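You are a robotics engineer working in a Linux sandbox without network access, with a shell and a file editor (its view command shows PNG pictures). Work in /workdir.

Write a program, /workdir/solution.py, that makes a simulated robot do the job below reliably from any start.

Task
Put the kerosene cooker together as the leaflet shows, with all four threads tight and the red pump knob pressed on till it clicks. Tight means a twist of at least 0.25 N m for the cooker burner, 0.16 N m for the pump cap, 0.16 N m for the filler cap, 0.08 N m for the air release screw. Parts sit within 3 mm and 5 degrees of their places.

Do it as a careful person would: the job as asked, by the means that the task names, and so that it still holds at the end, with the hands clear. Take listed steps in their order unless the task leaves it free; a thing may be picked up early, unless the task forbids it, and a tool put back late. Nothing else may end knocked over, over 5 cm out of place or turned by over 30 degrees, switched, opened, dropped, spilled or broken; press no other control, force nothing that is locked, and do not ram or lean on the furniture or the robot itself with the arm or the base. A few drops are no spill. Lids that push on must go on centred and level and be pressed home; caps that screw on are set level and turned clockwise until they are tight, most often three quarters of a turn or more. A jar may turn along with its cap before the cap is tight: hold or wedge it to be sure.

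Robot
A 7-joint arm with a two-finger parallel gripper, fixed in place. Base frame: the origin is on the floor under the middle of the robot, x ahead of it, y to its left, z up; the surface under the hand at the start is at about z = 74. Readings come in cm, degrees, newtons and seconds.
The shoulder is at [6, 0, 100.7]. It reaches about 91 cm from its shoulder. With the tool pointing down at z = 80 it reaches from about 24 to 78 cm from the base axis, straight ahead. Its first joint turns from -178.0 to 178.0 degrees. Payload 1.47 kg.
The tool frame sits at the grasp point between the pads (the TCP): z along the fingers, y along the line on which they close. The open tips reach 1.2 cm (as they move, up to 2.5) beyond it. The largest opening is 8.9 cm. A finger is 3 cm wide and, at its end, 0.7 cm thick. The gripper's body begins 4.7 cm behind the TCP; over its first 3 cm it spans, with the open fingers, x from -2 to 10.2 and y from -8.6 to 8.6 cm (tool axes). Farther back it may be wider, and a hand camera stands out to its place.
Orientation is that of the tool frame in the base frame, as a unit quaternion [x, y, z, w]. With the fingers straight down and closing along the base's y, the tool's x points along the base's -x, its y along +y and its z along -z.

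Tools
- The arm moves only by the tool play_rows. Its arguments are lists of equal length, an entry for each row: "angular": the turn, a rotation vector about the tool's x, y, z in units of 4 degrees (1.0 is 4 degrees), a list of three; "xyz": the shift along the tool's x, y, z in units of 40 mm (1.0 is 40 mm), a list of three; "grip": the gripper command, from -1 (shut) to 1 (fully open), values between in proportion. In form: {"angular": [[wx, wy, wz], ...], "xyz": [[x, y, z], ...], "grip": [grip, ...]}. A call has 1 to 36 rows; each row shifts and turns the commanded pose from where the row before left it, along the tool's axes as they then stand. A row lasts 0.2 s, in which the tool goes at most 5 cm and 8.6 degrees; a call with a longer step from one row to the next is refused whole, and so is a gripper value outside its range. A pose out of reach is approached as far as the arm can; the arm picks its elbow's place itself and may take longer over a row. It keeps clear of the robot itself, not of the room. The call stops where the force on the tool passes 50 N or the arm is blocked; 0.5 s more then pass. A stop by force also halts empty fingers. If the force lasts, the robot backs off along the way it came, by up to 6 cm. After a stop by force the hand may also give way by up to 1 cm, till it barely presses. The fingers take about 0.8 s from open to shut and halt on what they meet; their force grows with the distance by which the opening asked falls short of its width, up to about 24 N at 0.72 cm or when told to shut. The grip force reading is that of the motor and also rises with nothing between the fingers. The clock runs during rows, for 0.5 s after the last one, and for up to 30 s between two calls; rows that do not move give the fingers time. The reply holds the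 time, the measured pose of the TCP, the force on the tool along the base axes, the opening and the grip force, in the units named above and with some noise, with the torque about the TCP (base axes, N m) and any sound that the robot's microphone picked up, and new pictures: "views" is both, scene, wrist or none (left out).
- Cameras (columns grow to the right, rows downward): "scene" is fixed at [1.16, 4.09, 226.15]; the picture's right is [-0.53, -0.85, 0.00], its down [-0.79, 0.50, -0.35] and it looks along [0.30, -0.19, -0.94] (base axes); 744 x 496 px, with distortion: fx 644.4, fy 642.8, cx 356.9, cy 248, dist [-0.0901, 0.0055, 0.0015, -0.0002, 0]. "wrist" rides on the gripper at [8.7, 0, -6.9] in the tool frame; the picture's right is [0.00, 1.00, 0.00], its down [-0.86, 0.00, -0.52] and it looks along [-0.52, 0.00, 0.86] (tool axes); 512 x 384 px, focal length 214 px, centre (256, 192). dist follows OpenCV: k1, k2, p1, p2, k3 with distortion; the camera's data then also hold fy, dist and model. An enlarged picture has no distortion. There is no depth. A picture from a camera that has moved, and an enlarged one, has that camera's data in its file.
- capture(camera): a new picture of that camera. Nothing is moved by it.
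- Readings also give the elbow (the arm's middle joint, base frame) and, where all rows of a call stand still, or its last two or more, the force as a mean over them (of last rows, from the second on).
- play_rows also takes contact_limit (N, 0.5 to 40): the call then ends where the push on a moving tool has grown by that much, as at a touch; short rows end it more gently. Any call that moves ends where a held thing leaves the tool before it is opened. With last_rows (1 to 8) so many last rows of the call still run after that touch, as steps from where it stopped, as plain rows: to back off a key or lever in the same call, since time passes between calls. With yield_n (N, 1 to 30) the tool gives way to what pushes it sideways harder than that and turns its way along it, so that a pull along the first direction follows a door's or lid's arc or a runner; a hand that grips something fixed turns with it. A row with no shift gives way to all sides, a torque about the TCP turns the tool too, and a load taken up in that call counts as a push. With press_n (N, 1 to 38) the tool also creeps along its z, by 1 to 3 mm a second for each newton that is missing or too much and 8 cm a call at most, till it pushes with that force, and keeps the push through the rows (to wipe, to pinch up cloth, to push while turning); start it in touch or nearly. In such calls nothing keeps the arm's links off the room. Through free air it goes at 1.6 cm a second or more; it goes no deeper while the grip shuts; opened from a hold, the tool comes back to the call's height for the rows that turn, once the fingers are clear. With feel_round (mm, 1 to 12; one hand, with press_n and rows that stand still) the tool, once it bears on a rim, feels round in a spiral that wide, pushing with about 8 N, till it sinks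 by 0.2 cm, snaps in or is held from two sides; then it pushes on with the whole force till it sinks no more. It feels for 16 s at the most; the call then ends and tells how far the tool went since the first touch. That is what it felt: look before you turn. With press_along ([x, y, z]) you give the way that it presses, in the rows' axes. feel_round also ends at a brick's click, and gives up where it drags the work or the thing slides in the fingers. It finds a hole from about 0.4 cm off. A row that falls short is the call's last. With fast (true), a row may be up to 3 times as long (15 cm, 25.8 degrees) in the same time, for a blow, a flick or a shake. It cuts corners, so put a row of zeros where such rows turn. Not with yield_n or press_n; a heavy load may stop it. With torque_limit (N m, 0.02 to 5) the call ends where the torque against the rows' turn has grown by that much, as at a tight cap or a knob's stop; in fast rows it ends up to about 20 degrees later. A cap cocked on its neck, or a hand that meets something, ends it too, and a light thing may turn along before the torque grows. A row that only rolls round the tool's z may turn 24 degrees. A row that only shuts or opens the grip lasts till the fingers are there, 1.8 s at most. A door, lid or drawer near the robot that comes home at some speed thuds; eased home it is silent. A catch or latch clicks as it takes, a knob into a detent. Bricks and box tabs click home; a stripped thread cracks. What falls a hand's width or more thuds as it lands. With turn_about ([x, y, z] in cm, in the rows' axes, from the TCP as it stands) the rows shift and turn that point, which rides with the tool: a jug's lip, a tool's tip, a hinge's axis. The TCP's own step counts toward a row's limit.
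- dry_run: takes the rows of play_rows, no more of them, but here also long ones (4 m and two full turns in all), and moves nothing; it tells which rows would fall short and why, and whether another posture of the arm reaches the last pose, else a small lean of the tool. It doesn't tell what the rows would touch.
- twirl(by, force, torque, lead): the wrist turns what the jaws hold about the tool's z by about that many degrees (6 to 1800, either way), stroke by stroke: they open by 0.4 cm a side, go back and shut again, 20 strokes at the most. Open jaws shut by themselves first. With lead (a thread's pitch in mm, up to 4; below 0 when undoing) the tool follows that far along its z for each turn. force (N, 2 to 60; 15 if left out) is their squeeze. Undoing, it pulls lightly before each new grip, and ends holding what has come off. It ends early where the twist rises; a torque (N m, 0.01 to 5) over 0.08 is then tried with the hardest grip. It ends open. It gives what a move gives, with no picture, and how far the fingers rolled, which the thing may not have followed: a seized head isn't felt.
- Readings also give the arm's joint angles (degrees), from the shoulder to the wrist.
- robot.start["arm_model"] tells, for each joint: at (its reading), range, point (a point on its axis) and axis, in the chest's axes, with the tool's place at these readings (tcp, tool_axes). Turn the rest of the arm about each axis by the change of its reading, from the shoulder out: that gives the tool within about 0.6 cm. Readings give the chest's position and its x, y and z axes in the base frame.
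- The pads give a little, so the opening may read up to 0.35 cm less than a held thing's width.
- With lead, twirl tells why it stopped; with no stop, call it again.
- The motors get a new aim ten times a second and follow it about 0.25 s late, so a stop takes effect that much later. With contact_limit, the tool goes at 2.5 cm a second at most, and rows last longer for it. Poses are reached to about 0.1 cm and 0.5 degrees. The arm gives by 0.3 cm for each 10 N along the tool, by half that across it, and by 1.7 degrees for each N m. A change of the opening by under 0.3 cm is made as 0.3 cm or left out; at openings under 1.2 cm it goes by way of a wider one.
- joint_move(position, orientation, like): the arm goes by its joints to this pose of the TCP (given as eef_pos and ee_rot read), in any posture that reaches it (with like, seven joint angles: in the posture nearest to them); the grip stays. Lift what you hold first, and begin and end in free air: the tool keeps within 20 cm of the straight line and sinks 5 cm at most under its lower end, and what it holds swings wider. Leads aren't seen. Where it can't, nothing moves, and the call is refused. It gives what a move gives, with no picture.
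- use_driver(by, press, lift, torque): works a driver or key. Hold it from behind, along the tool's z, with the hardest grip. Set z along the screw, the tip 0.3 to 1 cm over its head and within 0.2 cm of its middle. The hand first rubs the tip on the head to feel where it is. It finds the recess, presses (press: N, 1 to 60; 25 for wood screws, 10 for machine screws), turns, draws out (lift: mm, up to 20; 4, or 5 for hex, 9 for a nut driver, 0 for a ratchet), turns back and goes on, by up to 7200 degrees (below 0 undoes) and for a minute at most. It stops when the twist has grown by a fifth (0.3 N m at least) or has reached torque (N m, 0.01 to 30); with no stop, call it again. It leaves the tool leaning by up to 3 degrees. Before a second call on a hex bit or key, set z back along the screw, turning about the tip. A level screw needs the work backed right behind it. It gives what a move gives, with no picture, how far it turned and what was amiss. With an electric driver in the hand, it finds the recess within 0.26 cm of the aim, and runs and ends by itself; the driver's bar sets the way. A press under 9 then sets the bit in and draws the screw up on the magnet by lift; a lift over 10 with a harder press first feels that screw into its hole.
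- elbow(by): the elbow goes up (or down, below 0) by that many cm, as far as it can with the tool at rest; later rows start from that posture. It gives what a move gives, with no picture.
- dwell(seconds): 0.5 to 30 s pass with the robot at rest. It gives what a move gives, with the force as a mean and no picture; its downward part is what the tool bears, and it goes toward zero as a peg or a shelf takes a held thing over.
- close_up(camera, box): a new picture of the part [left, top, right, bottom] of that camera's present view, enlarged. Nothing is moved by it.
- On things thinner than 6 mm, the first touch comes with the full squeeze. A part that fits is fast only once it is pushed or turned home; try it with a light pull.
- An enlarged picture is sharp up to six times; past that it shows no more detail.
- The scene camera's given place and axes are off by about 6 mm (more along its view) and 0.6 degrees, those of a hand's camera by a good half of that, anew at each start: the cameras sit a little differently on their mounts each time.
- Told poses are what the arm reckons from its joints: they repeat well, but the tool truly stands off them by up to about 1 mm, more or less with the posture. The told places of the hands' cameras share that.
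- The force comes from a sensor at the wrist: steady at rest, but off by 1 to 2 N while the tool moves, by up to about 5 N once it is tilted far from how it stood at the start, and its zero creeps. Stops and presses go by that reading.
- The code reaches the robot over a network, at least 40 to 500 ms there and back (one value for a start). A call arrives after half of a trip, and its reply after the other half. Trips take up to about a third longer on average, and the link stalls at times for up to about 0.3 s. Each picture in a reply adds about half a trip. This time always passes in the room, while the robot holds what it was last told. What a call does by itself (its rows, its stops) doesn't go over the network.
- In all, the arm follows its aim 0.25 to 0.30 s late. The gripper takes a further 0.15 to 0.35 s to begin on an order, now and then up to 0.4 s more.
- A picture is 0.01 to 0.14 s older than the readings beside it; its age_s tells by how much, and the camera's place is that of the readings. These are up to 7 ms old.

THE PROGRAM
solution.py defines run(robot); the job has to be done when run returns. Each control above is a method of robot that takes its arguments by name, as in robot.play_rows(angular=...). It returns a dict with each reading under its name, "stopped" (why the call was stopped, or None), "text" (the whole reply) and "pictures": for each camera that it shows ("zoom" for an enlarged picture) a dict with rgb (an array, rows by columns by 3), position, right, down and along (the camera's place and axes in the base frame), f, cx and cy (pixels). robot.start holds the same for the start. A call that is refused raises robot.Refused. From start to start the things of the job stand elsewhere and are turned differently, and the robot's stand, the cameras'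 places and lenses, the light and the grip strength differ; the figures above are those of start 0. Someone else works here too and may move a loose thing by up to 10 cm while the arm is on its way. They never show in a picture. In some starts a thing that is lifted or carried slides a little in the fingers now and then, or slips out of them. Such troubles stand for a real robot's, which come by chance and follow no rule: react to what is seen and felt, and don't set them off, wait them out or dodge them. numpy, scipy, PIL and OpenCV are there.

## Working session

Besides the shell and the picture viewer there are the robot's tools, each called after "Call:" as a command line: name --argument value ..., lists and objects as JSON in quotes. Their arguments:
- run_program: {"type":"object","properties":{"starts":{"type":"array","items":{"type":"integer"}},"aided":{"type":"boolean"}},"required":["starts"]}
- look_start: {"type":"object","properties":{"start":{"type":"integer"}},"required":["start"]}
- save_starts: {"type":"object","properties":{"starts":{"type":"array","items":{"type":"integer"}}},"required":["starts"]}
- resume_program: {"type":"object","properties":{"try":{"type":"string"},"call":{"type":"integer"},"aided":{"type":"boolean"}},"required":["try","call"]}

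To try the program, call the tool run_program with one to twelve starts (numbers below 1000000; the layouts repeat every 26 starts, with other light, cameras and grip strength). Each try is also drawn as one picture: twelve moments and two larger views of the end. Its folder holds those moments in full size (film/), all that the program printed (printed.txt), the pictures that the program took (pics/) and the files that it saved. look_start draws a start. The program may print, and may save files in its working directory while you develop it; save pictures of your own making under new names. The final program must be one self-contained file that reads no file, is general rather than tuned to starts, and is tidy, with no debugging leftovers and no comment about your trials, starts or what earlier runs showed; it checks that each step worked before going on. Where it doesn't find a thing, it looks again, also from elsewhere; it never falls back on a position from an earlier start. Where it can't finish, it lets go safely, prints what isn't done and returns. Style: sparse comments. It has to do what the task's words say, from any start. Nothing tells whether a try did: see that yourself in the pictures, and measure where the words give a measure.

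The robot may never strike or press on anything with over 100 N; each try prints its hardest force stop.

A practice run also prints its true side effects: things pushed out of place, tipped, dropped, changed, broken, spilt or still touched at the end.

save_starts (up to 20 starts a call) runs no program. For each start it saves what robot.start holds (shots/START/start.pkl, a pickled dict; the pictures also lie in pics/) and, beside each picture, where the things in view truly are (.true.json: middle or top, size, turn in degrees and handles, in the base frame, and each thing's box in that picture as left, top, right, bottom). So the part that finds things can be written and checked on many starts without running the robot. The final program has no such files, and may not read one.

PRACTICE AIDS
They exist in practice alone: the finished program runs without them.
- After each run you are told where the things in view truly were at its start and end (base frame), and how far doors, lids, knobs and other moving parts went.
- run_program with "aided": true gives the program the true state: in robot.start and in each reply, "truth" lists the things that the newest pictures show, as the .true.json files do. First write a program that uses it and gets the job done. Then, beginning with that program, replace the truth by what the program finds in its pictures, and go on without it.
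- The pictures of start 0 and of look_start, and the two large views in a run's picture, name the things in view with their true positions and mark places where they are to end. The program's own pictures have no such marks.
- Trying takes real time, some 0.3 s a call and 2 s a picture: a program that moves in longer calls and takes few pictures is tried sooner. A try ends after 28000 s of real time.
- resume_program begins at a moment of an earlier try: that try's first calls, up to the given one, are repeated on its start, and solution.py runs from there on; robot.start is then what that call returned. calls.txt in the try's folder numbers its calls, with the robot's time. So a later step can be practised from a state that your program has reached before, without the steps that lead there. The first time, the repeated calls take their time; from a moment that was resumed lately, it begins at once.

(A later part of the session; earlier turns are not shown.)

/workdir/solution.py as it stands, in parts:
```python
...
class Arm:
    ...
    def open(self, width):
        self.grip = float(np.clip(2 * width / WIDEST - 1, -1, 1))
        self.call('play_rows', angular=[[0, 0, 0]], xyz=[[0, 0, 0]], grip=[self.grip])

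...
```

```bash
cd /workdir && cat build.sh && ./build.sh && wc solution.py && awk 'length>120' solution.py | head && python3 -m pyflakes solution.py 2>&1 | head -20; ls
```

```text
#!/bin/sh
cd /workdir; cat src/[a-z]_*.py $1 > solution.py; python3 -m py_compile solution.py
 1881 11578 95366 solution.py
python3.13: No module named pyflakes
__pycache__
build.sh
log.txt
pics
runs
shots
solution.py
src
start0
tmp
```

```bash
cd /workdir && cat > tmp/unused.py <<'E'
import ast,re,sys
s=open('/workdir/solution.py').read()
t=ast.parse(s)
names=[]
for n in ast.walk(t):
    if isinstance(n,(ast.FunctionDef,ast.ClassDef)): names.append(n.name)
for n in t.body:
    if isinstance(n,ast.Assign):
        for x in n.targets:
            for y in ast.walk(x):
                if isinstance(y,ast.Name): names.append(y.id)
    if isinstance(n,(ast.Import,ast.ImportFrom)):
        for a in n.names: names.append(a.asname or a.name)
for k in set(names):
    if k.startswith('__'): continue
    if len(re.findall(r'\b'+re.escape(k)+r'\b',s))<2: print('unused',k)
# unused locals and args
for f in ast.walk(t):
    if isinstance(f,ast.FunctionDef):
        st={x.id for x in ast.walk(f) if isinstance(x,ast.Name) and isinstance(x.ctx,ast.Store)}
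        ld={x.id for x in ast.walk(f) if isinstance(x,ast.Name) and isinstance(x.ctx,ast.Load)}
        ar={a.arg for a in f.args.args+f.args.kwonlyargs}
        u=(st|ar)-ld-{'_','self'}
        if u: print(f.name,u)
# attributes only stored
sa={x.attr for x in ast.walk(t) if isinstance(x,ast.Attribute) and isinstance(x.ctx,ast.Store)}
la={x.attr for x in ast.walk(t) if isinstance(x,ast.Attribute) and isinstance(x.ctx,ast.Load)}
print('attr only stored',sa-la)
E
python3 tmp/unused.py; grep -n "print(\|open(\|truth\|pickle\|#" solution.py | head -80
```

```text
attr only stored set()
28:# ---------------------------------------------------------------- geometry
217:# ---------------------------------------------------------------- the things, each with its foot at the origin
261:# The body's origin is under the burner's stud; x runs to the tank, y to the pump's end of it.
278:# ---------------------------------------------------------------- pictures
280:CLEAR, FAINT = 0.38, 0.25  # shares of a shape's edges that a picture bears out
509:# ---------------------------------------------------------------- finding things on the table
679:# ---------------------------------------------------------------- the arm
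831:    def open(self, width):
886:# ---------------------------------------------------------------- the parts and their grips
1079:# ---------------------------------------------------------------- where things are, and the ways between them
1112:        self.arm.open(self.arm.opening + 1.2)
1127:    # ---- room to move
1240:    # ---- looking
1327:# ---------------------------------------------------------------- the job
1360:        arm.open(NECK.width + 1.6)
1367:        arm.open(NECK.width + 1.6)
1371:    # ---- taking hold and letting go
1382:        if part.shape is LEG and part.lie(self.where[part.name]):  # its shadow has sharper edges than it has
1397:        arm.open(0)
1401:            arm.open(max(width, arm.opening) + 1.6)
1411:        arm.open(opening)
1445:        if part.shape is LEG and arm.opening < 1:  # it has slid down, and the fingers have caught its spigot
1459:    # ---- setting parts in their places
1579:        arm.open(wide)
1587:            arm.open(0)
1593:                    arm.open(wide)
1597:                arm.open(wide)
1599:            arm.open(wide)
1601:        arm.open(wide)
1614:        arm.open(0)
1621:                arm.open(part.grip.width + 1.2)
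1629:        play = 1.2 if part.thread else 0.4  # tightening can shift the whole cooker
1634:    # ---- moving parts on the table
1726:    # ---- when something is amiss
1834:            self.arm.open(WIDEST)
1837:    # ---- the steps
1866:                print(f'{part.name}: {new}')
1878:        print('The cooker is put together.')
1880:        print(f'Stopped: {trouble}. Not fitted: {", ".join(part.name for part in left)}.')
```

```bash
cd /workdir && cat src/h_job.py
```

```text
# ---------------------------------------------------------------- the job

class Job(Scene):
    def __init__(self, arm):
        super().__init__(arm)
        self.grasp = None
        self.turned, self.drawn = {}, False

    def prepare(self):
        survey = self.sweep()
        if self.note(survey, ['body']):
            self.seek(['body'])
        self.calibrate()
        for picture, _ in survey.views:
            picture.camera = picture.told @ twist(self.arm.mount)
        self.inland = survey.table_top()
        missing = self.note(survey, [name for name in LOOKS if name != 'body'])
        if set(missing) - {'leaflet'}:
            self.seek([name for name in missing if name != 'leaflet'])

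    def draw_near(self):
        """Slides the body a little towards the arm if an upright hand would not reach the tank's threads."""
        arm, body = self.arm, self.where['body']
        bearing, far = max((arm.polar(body @ pose([*s, 0]))[:2] for s in (VALVE, PUMP)), key=lambda p: p[1])
        if far < 68.5 or self.drawn:
            return
        others = self.scenery('body', *self.carried_by('body'))
        rim = lines([(-8.6, -8.6, 0.5), (22.3, -9.7, 0.5), (22.3, 9.7, 0.5), (-8.6, 8.6, 0.5)], 1, True)[:, :3]
        shift = max((turn('z', bearing + aside) @ [-min(far - 66, 4.3), 0, 0] for aside in (0, 15, -15, 30, -30)),
                    key=lambda s: round(min(others.distance(apply(body, rim) + s).min(), 0.5), 1))
        neck = body @ pose([*FILLER, 0])
        takes = [neck @ NECK.tool(bearing - heading(body[:3, 0]), lean) for lean in NECK.leans]
        take = next(T for T in takes if arm.slack(raised(T, 7)) > 0.7)
        arm.open(NECK.width + 1.6)
        self.travel(raised(take, 7))
        take = pose([*self.find_mark('filler') - neck[:2, 3], 0]) @ take
        arm.edge_to(raised(take, 2))
        self.close_on(take, NECK.width, 'body')
        arm.move(pose(shift) @ take, 0.2)
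        self.drawn = True
        arm.open(NECK.width + 1.6)
        arm.rise(6)
        self.seek(['body'])

    # ---- taking hold and letting go

    def sight_part(self, part, span):
        T = self.where[part.name]
        lie = part.lie(T)
        spin = 8 if lie and lie.spin or part.shape is AIR_SCREW else 2 if part.shape is PAN_SUPPORT else 0
        pivot = pose((T @ inverse(lie.rest) if lie else T)[:3, 3])
        return self.sight((lie or part).shape, T, [span, span, 0, 0, 0, spin * span], part.name, pivot=pivot)

    def check(self, part, span):
        """Looks closely at a part that is about to be taken."""
        if part.shape is LEG and part.lie(self.where[part.name]):  # its shadow has sharper edges than it has
            return self.where[part.name]
        match = self.sight_part(part, span)
        if not match.clear:
            raise Lost(part.name)
        self.where[part.name] = match.pose
        return match.pose

    def close_on(self, take, width, name, aslant=False):
        """Goes down and grips. A retry makes do with less depth: the hand may not fit further."""
        arm = self.arm
        arm.settle(backed(take, arm.pose[2, 3] - take[2, 3], aslant))
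        arm.move(take, 0.3, contact_limit=6)
        if arm.pose[2, 3] > take[2, 3] + (1.3 if len(self.failed) > 1 else 0.3):
            raise Lost(name)
        arm.open(0)
        if abs(arm.opening - width) > 0.4:
            if arm.opening < 0.2 and name in LEGS and tilt(self.where[name]) > 45:
                self.empty += LEG.at(self.where[name])
            arm.open(max(width, arm.opening) + 1.6)
            raise Lost(name)

    def pick(self, part, grip, take):
        arm, T = self.arm, self.where[part.name]
        tool = inverse(T) @ take
        clear = (part.lie(T) or part).shape.at(T).edges[:, 2].max() - apply(take, [0, 0, 2.5])[2]
        ways = itertools.product(grip.width + np.linspace(grip.play, 0.8, 3), self.slants(part))
        opening, aslant = max(ways, key=lambda way: min(
            self.gaps([take], way[0], self.scenery(part.name), way[1])[0] - way[1] / 10, 0.2))
        arm.open(opening)
        self.failed.append(take)
        self.travel(backed(take, max(7, clear + 2), aslant))
        take = self.check(part, 1.2) @ tool
        arm.edge_to(backed(take, clear + 1, aslant))
        self.close_on(self.check(part, 0.4) @ tool, grip.width, part.name, aslant)
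        self.failed, self.empty = [], Shape()
        square = hand_axes(*hand_angles(arm.pose)[:2], hand_angles(take)[2])
        self.grasp = inverse(pose(arm.pose[:3, 3], square)) @ self.where[part.name]
        self.load, self.grip, self.turned[part.name] = (part, self.grasp), grip, 0
        self.carrier.pop(part.name, None)
        if aslant or isinstance(part.lie(T), Rod):
            self.draw_out()
        if arm.rise(5, 1.0):
            arm.rest()
        self.still_held()

    def draw_out(self):
        """Slides the held part out from under what overhangs it."""
        here, (balls, scenery) = self.arm.pose, self.bulk()

        def worth(goal):
            way = between(here, goal, 1) + [raised(goal, h) for h in range(1, 10)]
            return np.minimum(self.room(way, balls, scenery) + 0.3, 0).sum() - apart(goal, here) / 20

        goals = [pose(turn('z', a) @ [far, 0, 0.2]) @ here for far in (0, 2, 4, 7) for a in range(0, 360, 30)]
        self.arm.move(max(goals, key=worth), 0.5, contact_limit=10)

    def in_hand(self):
        """Looks at how the part sits between the fingers: as it was taken, sunk and tipped, or slid any way."""
        arm, part = self.arm, self.load[0]
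        arm.rest()
        self.still_held()
        T = arm.pose @ self.grasp
        if part.shape is LEG and arm.opening < 1:  # it has slid down, and the fingers have caught its spigot
            T = raised(T, part.grip.low - 12.85)
        pad = pose(apply(arm.pose, [0, 0, finger_tip(arm.opening) - 0.7]), turn('z', hand_angles(arm.pose)[0]))
        depth, below = (2.6, 2.6) if part.long else (1.2, 0)
        best = self.sight((part.lie(T) or part).shape, T, [0, 0.12, 0, 0, 0, 0], part.name, below, pivot=pad)
        sunk, slid = (locate(best.pictures, best.shape, T, [x, 0.12, depth, 0, 12, 0], pivot=pad, others=best.others,
                             cost=[0.35, 0, 0.12 / depth, 0, 0.025, 0]) for x in (0, 0.8))
        needed = np.clip(CLEAR, best.score, max(best.score, FAINT) + 0.08)
        if sunk.score > needed and (abs(sunk.x[2]) > 0.12 or abs(sunk.x[4]) > 1.5):
            best = sunk
        if slid.score > max(best.score + 0.08, CLEAR):
            best = slid
        self.load = part, inverse(arm.pose) @ best.pose

    # ---- setting parts in their places

    def mark(self, name):
        """The shape and pose of a fitting of the body or a part on it, and the thing that it belongs to."""
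        if name in MARKS:
            shape, (x, y, _) = MARKS[name]
            return shape, self.where['body'] @ pose([x, y, 0]), 'body'
        return SPIGOT if name in LEGS else SHAPES[name], self.where[name], name

    def find_mark(self, name):
        shape, T, owner = self.mark(name)
        match = self.sight(shape, T, [1, 1, 0, 0, 0, 0], owner)
        if not match.clear:
            raise Lost('body')
        if owner in ('body', 'burner'):
            self.place('body', pose(match.pose[:3, 3] - T[:3, 3]) @ self.where['body'])
        return match.pose[:2, 3]

    def viewpoint(self, put):
        """A pose of the tool over put from which the held part leaves its marks in sight."""
        (part, held), (balls, scenery) = self.load, self.bulk()
        lowest, ahead, rated = np.clip(2.2 + 1.6 * part.radius, 4.5, 7), turn('z', hand_angles(put)[0])[:, 0], []
        for back, extra in itertools.product((0, 1.5, 3, 4.5), (0, 2, 4)):
            G = pose((part.entry + lowest + extra) * UP - back * ahead) @ put
            eye, blocks = (G @ CAMERA)[:3, 3], (gripper(self.arm.opening) + part.shape.at(held)).at(G)
            seen = []
            for shape, T, owner in map(self.mark, part.marks):
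                points = shape.at(T).outline(eye)[:, :3]
                hidden = blocks.hides(points, eye, True) | self.scenery(owner, part.name).hides(points, eye)
                seen.append(1 - np.mean(hidden))
            gap = self.room(between(raised(put, part.entry + 1), G, 1.5), balls, scenery).min()
            cramped = min(gap - 0.3, self.arm.slack(G) - 0.6, 0)
            rated.append((min(np.mean(seen), 0.9) - 0.015 * (back + extra) + cramped, G))
        return max(rated, key=lambda r: r[0])[1]

    def aim(self, part):
        """Looks at what the part goes on, and gives its seat as each of those marks places it."""
        if part.marks is not LEGS:
            spots = [self.find_mark(mark) for mark in part.marks]
            seat = self.where['body'] @ part.seat
            return [pose([*spot, seat[2, 3]], seat[:3, :3]) for spot in spots]
        pairs = []
        for leg in LEGS:
            with contextlib.suppress(Lost):
                pairs.append(((self.where['body'] @ PART[leg].seat)[:2, 3], self.find_mark(leg)))
        if len(pairs) < 2:
            raise Lost('body')
        was, now = np.array(pairs).transpose(1, 0, 2)
        angle = np.angle(np.vdot((was - was.mean(0)) @ [1, 1j], (now - now.mean(0)) @ [1, 1j]), True)
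        return [pose([*now.mean(0), 0], turn('z', angle)) @ pose([*-was.mean(0), 0]) @ self.where['body'] @ part.seat]

    def goal_for(self, seat):
        """The tool's pose that stands the held part on the seat, turned as little as may be."""
        T = self.held_pose()
        R = Rotation.align_vectors([UP], [T[:3, 2]])[0].as_matrix() @ T[:3, :3]
        if self.load[0].shape is PAN_SUPPORT:
            R = seat[:3, :3] @ turn('z', 90 * round(heading((seat[:3, :3].T @ R)[:, 0]) / 90))
        return pose(seat[:3, 3], R) @ inverse(self.load[1])

    def lower(self, goals, entry):
        """Lowers the held part past each mark in turn until it touches; gives how far it stays above its goal."""
        arm = self.arm
        arm.edge_to(raised(goals[0], entry + 0.6))
        for goal in goals:
            arm.settle(goal, self.load[1][:3, 3])
            if arm.sink_to(goal[2, 3] + (-0.8 if goal is goals[-1] else 1.5), 5):
                break
        self.still_held(landed=True)
        return arm.pose[2, 3] - goals[-1][2, 3]

    def put_on(self, part):
        """Lowers the held part on to its seat, and lets go once it has sunk as far as it should."""
        arm = self.arm
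        _, put = self.plan_put(part, inverse(self.load[1]), arm.opening, self.where['body'] @ part.seat, part.symmetry)
        if put is None:
            raise Trouble(f'the seat of the {part.name} is out of reach')
        above, play = self.viewpoint(put), 0.25 if part.loose else 2.8 if part.long else 0.4
        for attempt in range(3):
            self.travel(above)
            self.in_hand()
            seats = [raised(seat, part.loose) for seat in self.aim(part)]
            goals = [self.goal_for(seat) for seat in seats]
            high = self.lower(goals, part.entry - part.loose)
            if attempt and high > play:
                arm.press(8, feel_round=3)
                self.still_held(landed=True)
                high = arm.pose[2, 3] - goals[-1][2, 3]
            if -0.65 < high < play:
                self.release(pose(seats[-1][:3, 3], turn('z', heading(self.held_pose()[:3, 0]))))
                self.carrier[part.name] = 'body'
                return
            arm.move(raised(goals[-1], high + 0.1), 0.2)
            arm.rise(part.entry + 1.5, 0.7)
        raise Lost('body')

    def stroke(self, part, degrees, zero):
        """Turns it on by those degrees, slowly near the thread's end; gives whether it has come tight."""
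        arm, thread = self.arm, part.thread
        enough = 1.25 * thread.twist + 0.04
        while degrees > 1:
            free, start = thread.degrees - 60 - self.turned[part.name], arm.present()[3]
            angle, step = (min(degrees, free), 15) if free > 15 else (min(degrees, 140), 4)
            stopped = arm.roll(angle, step, thread.pitch * angle / 360, torque_limit=enough)
            self.turned[part.name] += start - arm.present()[3]
            degrees -= angle
            if stopped:
                for _ in range(12):
                    arm.rest()
                    if arm.state['moment'][2] - zero > enough:
                        return True
                    arm.roll(0.7, 0.35)
                break
        return False

    def tighten(self, part):
        """Turns it clockwise, stroke by stroke, until the wrist feels more than the twist asked."""
        arm, thread, T = self.arm, part.thread, self.where[part.name]
        grip, wide, half = thread.grip or part.grip, part.grip.width + 1.2, thread.stroke / 2
        first = (heading(T[:3, 0]) - arm.polar(T)[0] + 30) % 180 - 30 if thread.grip else half
        level = pose(T[:3, 3]) @ grip.tool(hand_angles(arm.pose)[0], 0)
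        arm.open(wide)
        if arm.pose[2, 3] > level[2, 3] + 3:
            self.travel(raised(level, 5))
        arm.edge_to(level)
        arm.roll(arm.present()[3] - first, 24)
        arm.settle(T)
        for _ in range(int(1.5 * thread.degrees / thread.stroke) + 3):
            zero = arm.state['moment'][2]
            arm.open(0)
            if abs(arm.opening - grip.width) > 0.4:
                break
            if self.stroke(part, arm.present()[3] + half, zero):
                if self.turned[part.name] < thread.stroke / 2:
                    arm.roll(-self.turned[part.name] - 15, 10)
                    arm.open(wide)
                    del self.carrier[part.name]
                    raise Trouble('it sits cocked on its thread')
                self.where[part.name] = pose(raised(T, -thread.depth)[:3, 3], turn('z', hand_angles(arm.pose)[0]))
                arm.open(wide)
                return
            arm.open(wide)
            arm.roll(-180 if thread.grip else arm.present()[3] - half, 24)
        arm.open(wide)
        raise Lost(part.name)

    def press_home(self, part):
        """Presses on its top with the shut fingers until it clicks."""
        arm, T = self.arm, self.where[part.name]
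        tools = ([pose(T[:3, 3] + part.height * UP, hand_axes(yaw, lean)) @ pose([min(lean, 1.2), 0, -finger_tip(0)])
                  for yaw in range(0, 360, 15)] for lean in (0, 8, 15))
        tops = (self.best_tool(group, 0, self.scenery(part.name), 1.5)[1] for group in tools)
        top = next((G for G in tops if G is not None), None)
        if top is None:
            raise Trouble(f'the {part.name} is out of reach')
        arm.rise(4, 1.0)
        arm.open(0)
        self.travel(raised(top, 1.5))
        arm.settle(top)
        arm.sink_to(top[2, 3] - 0.6, 4)
        for force in (20, 30, 38):
            if re.search('heard:.*(snap|click)', arm.press(force)['text']):
                arm.rise(1.5, 0.3)
                arm.open(part.grip.width + 1.2)
                self.where[part.name] = raised(T, -part.snap)
                return
        raise Trouble(f'the {part.name} did not click')

    def confirm(self, part):
        """Draws back, and looks whether the part sits in its place."""
        self.arm.rise(6)
        play = 1.2 if part.thread else 0.4  # tightening can shift the whole cooker
        match = self.sight_part(part, play + 0.3)
        if not match.clear or np.hypot(*match.x[:2]) > play:
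            raise Lost(part.name)

    # ---- moving parts on the table

    def frame(self):
        """The legs and the pan support as they will stand."""
        return sum((SHAPES[name].at(self.where['body'] @ PART[name].seat) for name in (*LEGS, 'pan support')), Shape())

    def flip_room(self, lie, T, scenery):
        """The room that the hand has to turn up a part that lies at T; its foot has to point away from the arm."""
        poses = [raised(G, h) for G in lie.flip_poses(T)[::4] for h in (0.5, 5)]
        _, distance, _, yaw = self.arm.polar(poses[0])[:4]
        if distance < 40 or abs(yaw) > 12 or min(map(self.arm.slack, poses)) < 1 or not lie.is_flat(T):
            return -np.inf
        return self.room(poses, hand_balls(lie.lever.width + 1.6), scenery).min()

    def free_spot(self, part, askew):
        """A place near the part with room to take it up again, or to turn it up if it lies."""
        arm, here, scenery, spots = self.arm, self.where[part.name], self.scenery(part.name) + self.frame(), []
        lie, balls = part.lie(here), part.balls()[:, :3]
        top = (lie.rest if lie else np.eye(4)) @ pose(part.height * UP)
        for bearing, distance in itertools.product(range(-141, 142, 3), range(45, 64, 3)):
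            T = standing(*arm.from_polar(bearing, distance, 0, 0, 0)[:2, 3], bearing - 90)
            edge = min(self.from_edge(T), self.from_edge(T @ top) + 1)
            if edge > 3.5:
                if lie:
                    room, T = self.flip_room(lie, T @ lie.rest, scenery), T @ pose(R=turn('z', askew)) @ lie.rest
                else:
                    room = self.gaps([T @ part.grip.tool(90, 0)], part.grip.width + 1.6, scenery)[0]
                room = min(3, room, scenery.distance(apply(T, balls)).min() - 1)
                spots.append((room + min(edge, 9) / 6 - apart(T, here) / 100, T))
        if not spots:
            raise Trouble('there is no free place on the table')
        return max(spots, key=lambda spot: spot[0])[1]

    def set_down(self, spot):
        arm, put = self.arm, spot @ inverse(self.load[1])
        if not arm.move(raised(put, 0.8), 0.5, contact_limit=8):
            arm.sink_to(put[2, 3] - 0.6, 3)
        self.release(spot)
        arm.rise(6, 1.0)

    def lay(self, spot):
        """Takes the held part to that place on the table."""
        self.travel(raised(spot @ inverse(self.load[1]), 5))
        self.in_hand()
        self.set_down(spot)

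    def shift(self, part):
        """Carries a part to a free place. One that lies the wrong way round is turned half way only."""
        here = self.where[part.name]
        lie, askew = part.lie(here), wrap(heading(-here[:3, 2]) - self.arm.polar(here)[0])
        symmetry = 360 if lie and lie.spin else part.symmetry
        spot = self.free_spot(part, 90 * np.sign(askew) * (symmetry == 360 and abs(askew) > 135))
        self.pick(part, *self.plan(part, part.carries(here), spot, symmetry))
        _, put = self.plan_put(part, inverse(self.grasp), self.grip.width, spot, symmetry)
        self.lay(spot if put is None else put @ self.grasp)
        self.where[part.name] = spot

    def make_room(self):
        """Moves the parts that the legs and the pan support would hem in."""
        for part in map(PART.get, ('air screw', 'filler cap', 'pump cap', 'knob')):
            here = self.where[part.name]
            grip = part.carries(here)[0]
            if self.frame().distance(here[:3, 3] + 15 * UP) < 12:
                takes = [here @ grip.tool(yaw, lean) for yaw in grip.sides or range(0, 360, 15) for lean in (0, 8, 15)]
                if self.best_tool(takes, grip.width + 1.6, self.frame(), 7)[0] < 1.5:
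                    self.shift(part)

    def turn_up(self, part, lie):
        """Takes a lying part with the hand leant one way, and sets it down with the hand leant the other."""
        for least in (2, 0, 0, -np.inf):
            if self.flip_room(lie, self.where[part.name], self.scenery(part.name)) > least:
                break
            self.shift(part)
            if lie.shaft:
                self.find_loose(part.name)
        take = lie.flip_poses(self.where[part.name])[0]
        self.travel(self.arm.from_polar(*self.arm.polar(raised(take, 9))[:4], 0))
        self.pick(part, lie.lever, take)
        poses = lie.flip_poses(self.where[part.name])
        stop = self.arm.follow([raised(G, 4) for G in poses[1:]])
        self.still_held()
        if stop:
            raise Trouble(f'the {part.name} could not be turned up ({stop})')
        if part.long:
            self.in_hand()
        end = poses[-1] @ inverse(poses[0]) @ self.where[part.name]
        self.set_down(end)
        if tilt(end) > 45:
            self.make_out(part)
        else:
            self.where[part.name] = standing(end[0, 3], end[1, 3], heading(end[:3, 0]))

    # ---- when something is amiss

    def two_views(self, T, height, points, margin):
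        """Close-ups of the points from either side of that place."""
        pictures = []
        for aside in (-10, 10):
            self.peer(T, height, aside)
            pictures += filter(None, [self.arm.look(points, margin)])
        return pictures

    def stands_at(self, part, T, carrier, span=0.6):
        """Goes and looks whether the part stands there."""
        pictures = self.two_views(T, max(24, T[2, 3] - TABLE + part.height + 10), apply(T, part.shape.edges[:, :3]),
                                  span + 0.3)
        match = locate(pictures, part.shape, T, [span, span, 0, 0, 0, 90 if part.shape is AIR_SCREW else 0],
                       others=self.scenery(part.name))
        if match.score > CLEAR + 0.07 and (carrier != 'body' or np.hypot(*match.x[:2]) < 0.4):
            self.where[part.name] = pose((T if carrier == 'body' else match.pose)[:3, 3], match.pose[:3, :3])
            self.carrier[part.name] = carrier
        return part.name in self.carrier

    def make_out(self, part):
        """Looks from two sides at how a part stands or lies on the table; gives whether it is there."""
        half, fits = part.height / 2 * UP, []
        middle = apply(self.where[part.name], half)
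        spot = standing(middle[0], middle[1], self.arm.polar(pose(middle))[0] - 90)
        pictures = self.two_views(spot, 23, middle, 2 + max(part.radius, part.height / 2))
        for looks in ANY_LOOKS[part.name]:
            if not looks.shaft:
                T = spot @ pose(apply(looks.rest, half) * [-1, -1, 0]) @ looks.rest
                fits.append(locate(pictures, looks.shape, T, [2, 2, 0, 0, 0, looks.spin], pivot=spot,
                                   others=self.scenery(part.name)))
        best = max(fits, key=lambda match: match.score)
        self.where[part.name] = best.pose
        return best.score > CLEAR

    def make_out_rod(self, part, rod):
        """Lets close-ups of a long part's ends decide which way round it lies; gives whether it is there."""
        half, pictures = np.mean(rod.shaft), []
        middle = self.where[part.name] @ pose(half * UP)
        ways = [middle @ pose(R=turn('y', angle)) for angle in (0, 180)]
        for height in (27, 18):
            self.peer(middle, height)
            pictures += filter(None, [self.arm.look(apply(way, (half - 1) * UP), 2.6) for way in ways])
        if part.shape is LEG:
            ends = [(sign, *end) for p in pictures for sign, way in zip((1, -1), ways)
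                    if p.frames(apply(way, half * UP)) and (end := p.shaft_end(way @ pose(half * UP)))]
            if len(ends) < 2:
                return not rod.is_flat(self.where[part.name])
            sign, beyond, taper = np.transpose(ends)
            T = pose(np.median(sign * beyond) * middle[:3, 2]) @ ways[int(sign @ (taper - 0.85) > 0)] @ pose(-half * UP)
        else:
            best = max((locate(pictures, rod.shape, way @ pose(-half * UP), [0.4, 0.4, 1.5, 0, 0, 0], pivot=way,
                               others=self.scenery(part.name)) for way in ways), key=lambda match: match.score)
            if best.score < FAINT:
                return False
            T = best.pose
        self.where[part.name] = rod.flat(T) if rod.is_flat(T) else T
        return True

    def find_loose(self, name):
        """Looks for a thing on the table, past what only seems to be it."""
        last, barred = self.where[name], self.empty
        for _ in range(3):
            self.seek([name], ANY_LOOKS, barred)
            if len(ANY_LOOKS[name]) == 1:
                return
            part, lie = PART[name], PART[name].lie(self.where[name])
            if self.make_out_rod(part, lie) if isinstance(lie, Rod) else self.make_out(part):
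                return
            middle = apply(self.where[name], part.height / 2 * UP)
            barred += Shape(solids=[tube(2, -1, 12)]).at(standing(middle[0], middle[1]))
            self.where[name] = last
        raise Lost(name)

    def find_again(self, name):
        """Looks for a thing in its place on the body, then in and on its stand, then on the table."""
        self.carrier.pop(name, None)
        if name in PART:
            seat = raised(self.where['body'] @ PART[name].seat, PART[name].loose)
            if apart(self.where[name], seat) < 6 and self.stands_at(PART[name], seat, 'body'):
                return
        for stand, stock in STOCK.items():
            if name in stock and apart(self.where[name], self.where[stand] @ stock[name]) < 12:
                self.seek([stand])
                hole = self.where[stand] @ stock[name]
                top = raised(hole, SHAPES[stand].edges[:, 2].max() - stock[name][2, 3])
                if self.stands_at(PART[name], hole, stand) or self.stands_at(PART[name], top, stand, 3.2):
                    return
        self.find_loose(name)

    def recover(self, trouble):
        """Draws back, and looks for what was missed."""
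        self.arm.rise(np.clip(TABLE + 30 - self.arm.pose[2, 3], 0.1, 8), 1.0)
        try:
            self.still_held()
        except Lost as lost:
            trouble = lost
        if isinstance(trouble, Lost):
            self.find_again(trouble.name)

    def withdraw(self):
        """Puts back what is still held, and takes the open hand clear."""
        with contextlib.suppress(Trouble, self.arm.robot.Refused):
            self.recover(None)
            if self.load:
                self.lay(self.where[self.load[0].name])
        if not self.load:
            self.arm.open(WIDEST)
        self.arm.rise(np.clip(TABLE + 32 - self.arm.pose[2, 3], 0.1, 15))

    # ---- the steps

    def fit(self, part):
        if self.load and self.grip is not part.grip:
            self.lay(self.where[self.load[0].name])
        if not self.load and self.carrier.get(part.name) != 'body':
            self.draw_near()
            if part.name == LEGS[0]:
                self.make_room()
            for _ in range(3):
                if lie := part.lie(self.where[part.name]):
                    self.turn_up(part, lie)
            self.pick(part, *self.plan(part, [part.grip], self.where['body'] @ part.seat, part.symmetry))
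        if self.load:
            self.put_on(part)
        if part.thread:
            self.tighten(part)
        if part.snap:
            self.press_home(part)
        self.confirm(part)

    def do(self, part):
        trouble = None
        for _ in range(8):
            try:
                if trouble:
                    self.recover(trouble)
                return self.fit(part)
            except Trouble as new:
                print(f'{part.name}: {new}')
                trouble = new
        raise trouble


def run(robot):
    job, left = Job(Arm(robot)), list(PARTS)
    try:
        job.prepare()
        while left:
            job.do(left[0])
            left.pop(0)
        print('The cooker is put together.')
    except Exception as trouble:
        print(f'Stopped: {trouble}. Not fitted: {", ".join(part.name for part in left)}.')
    job.withdraw()
```

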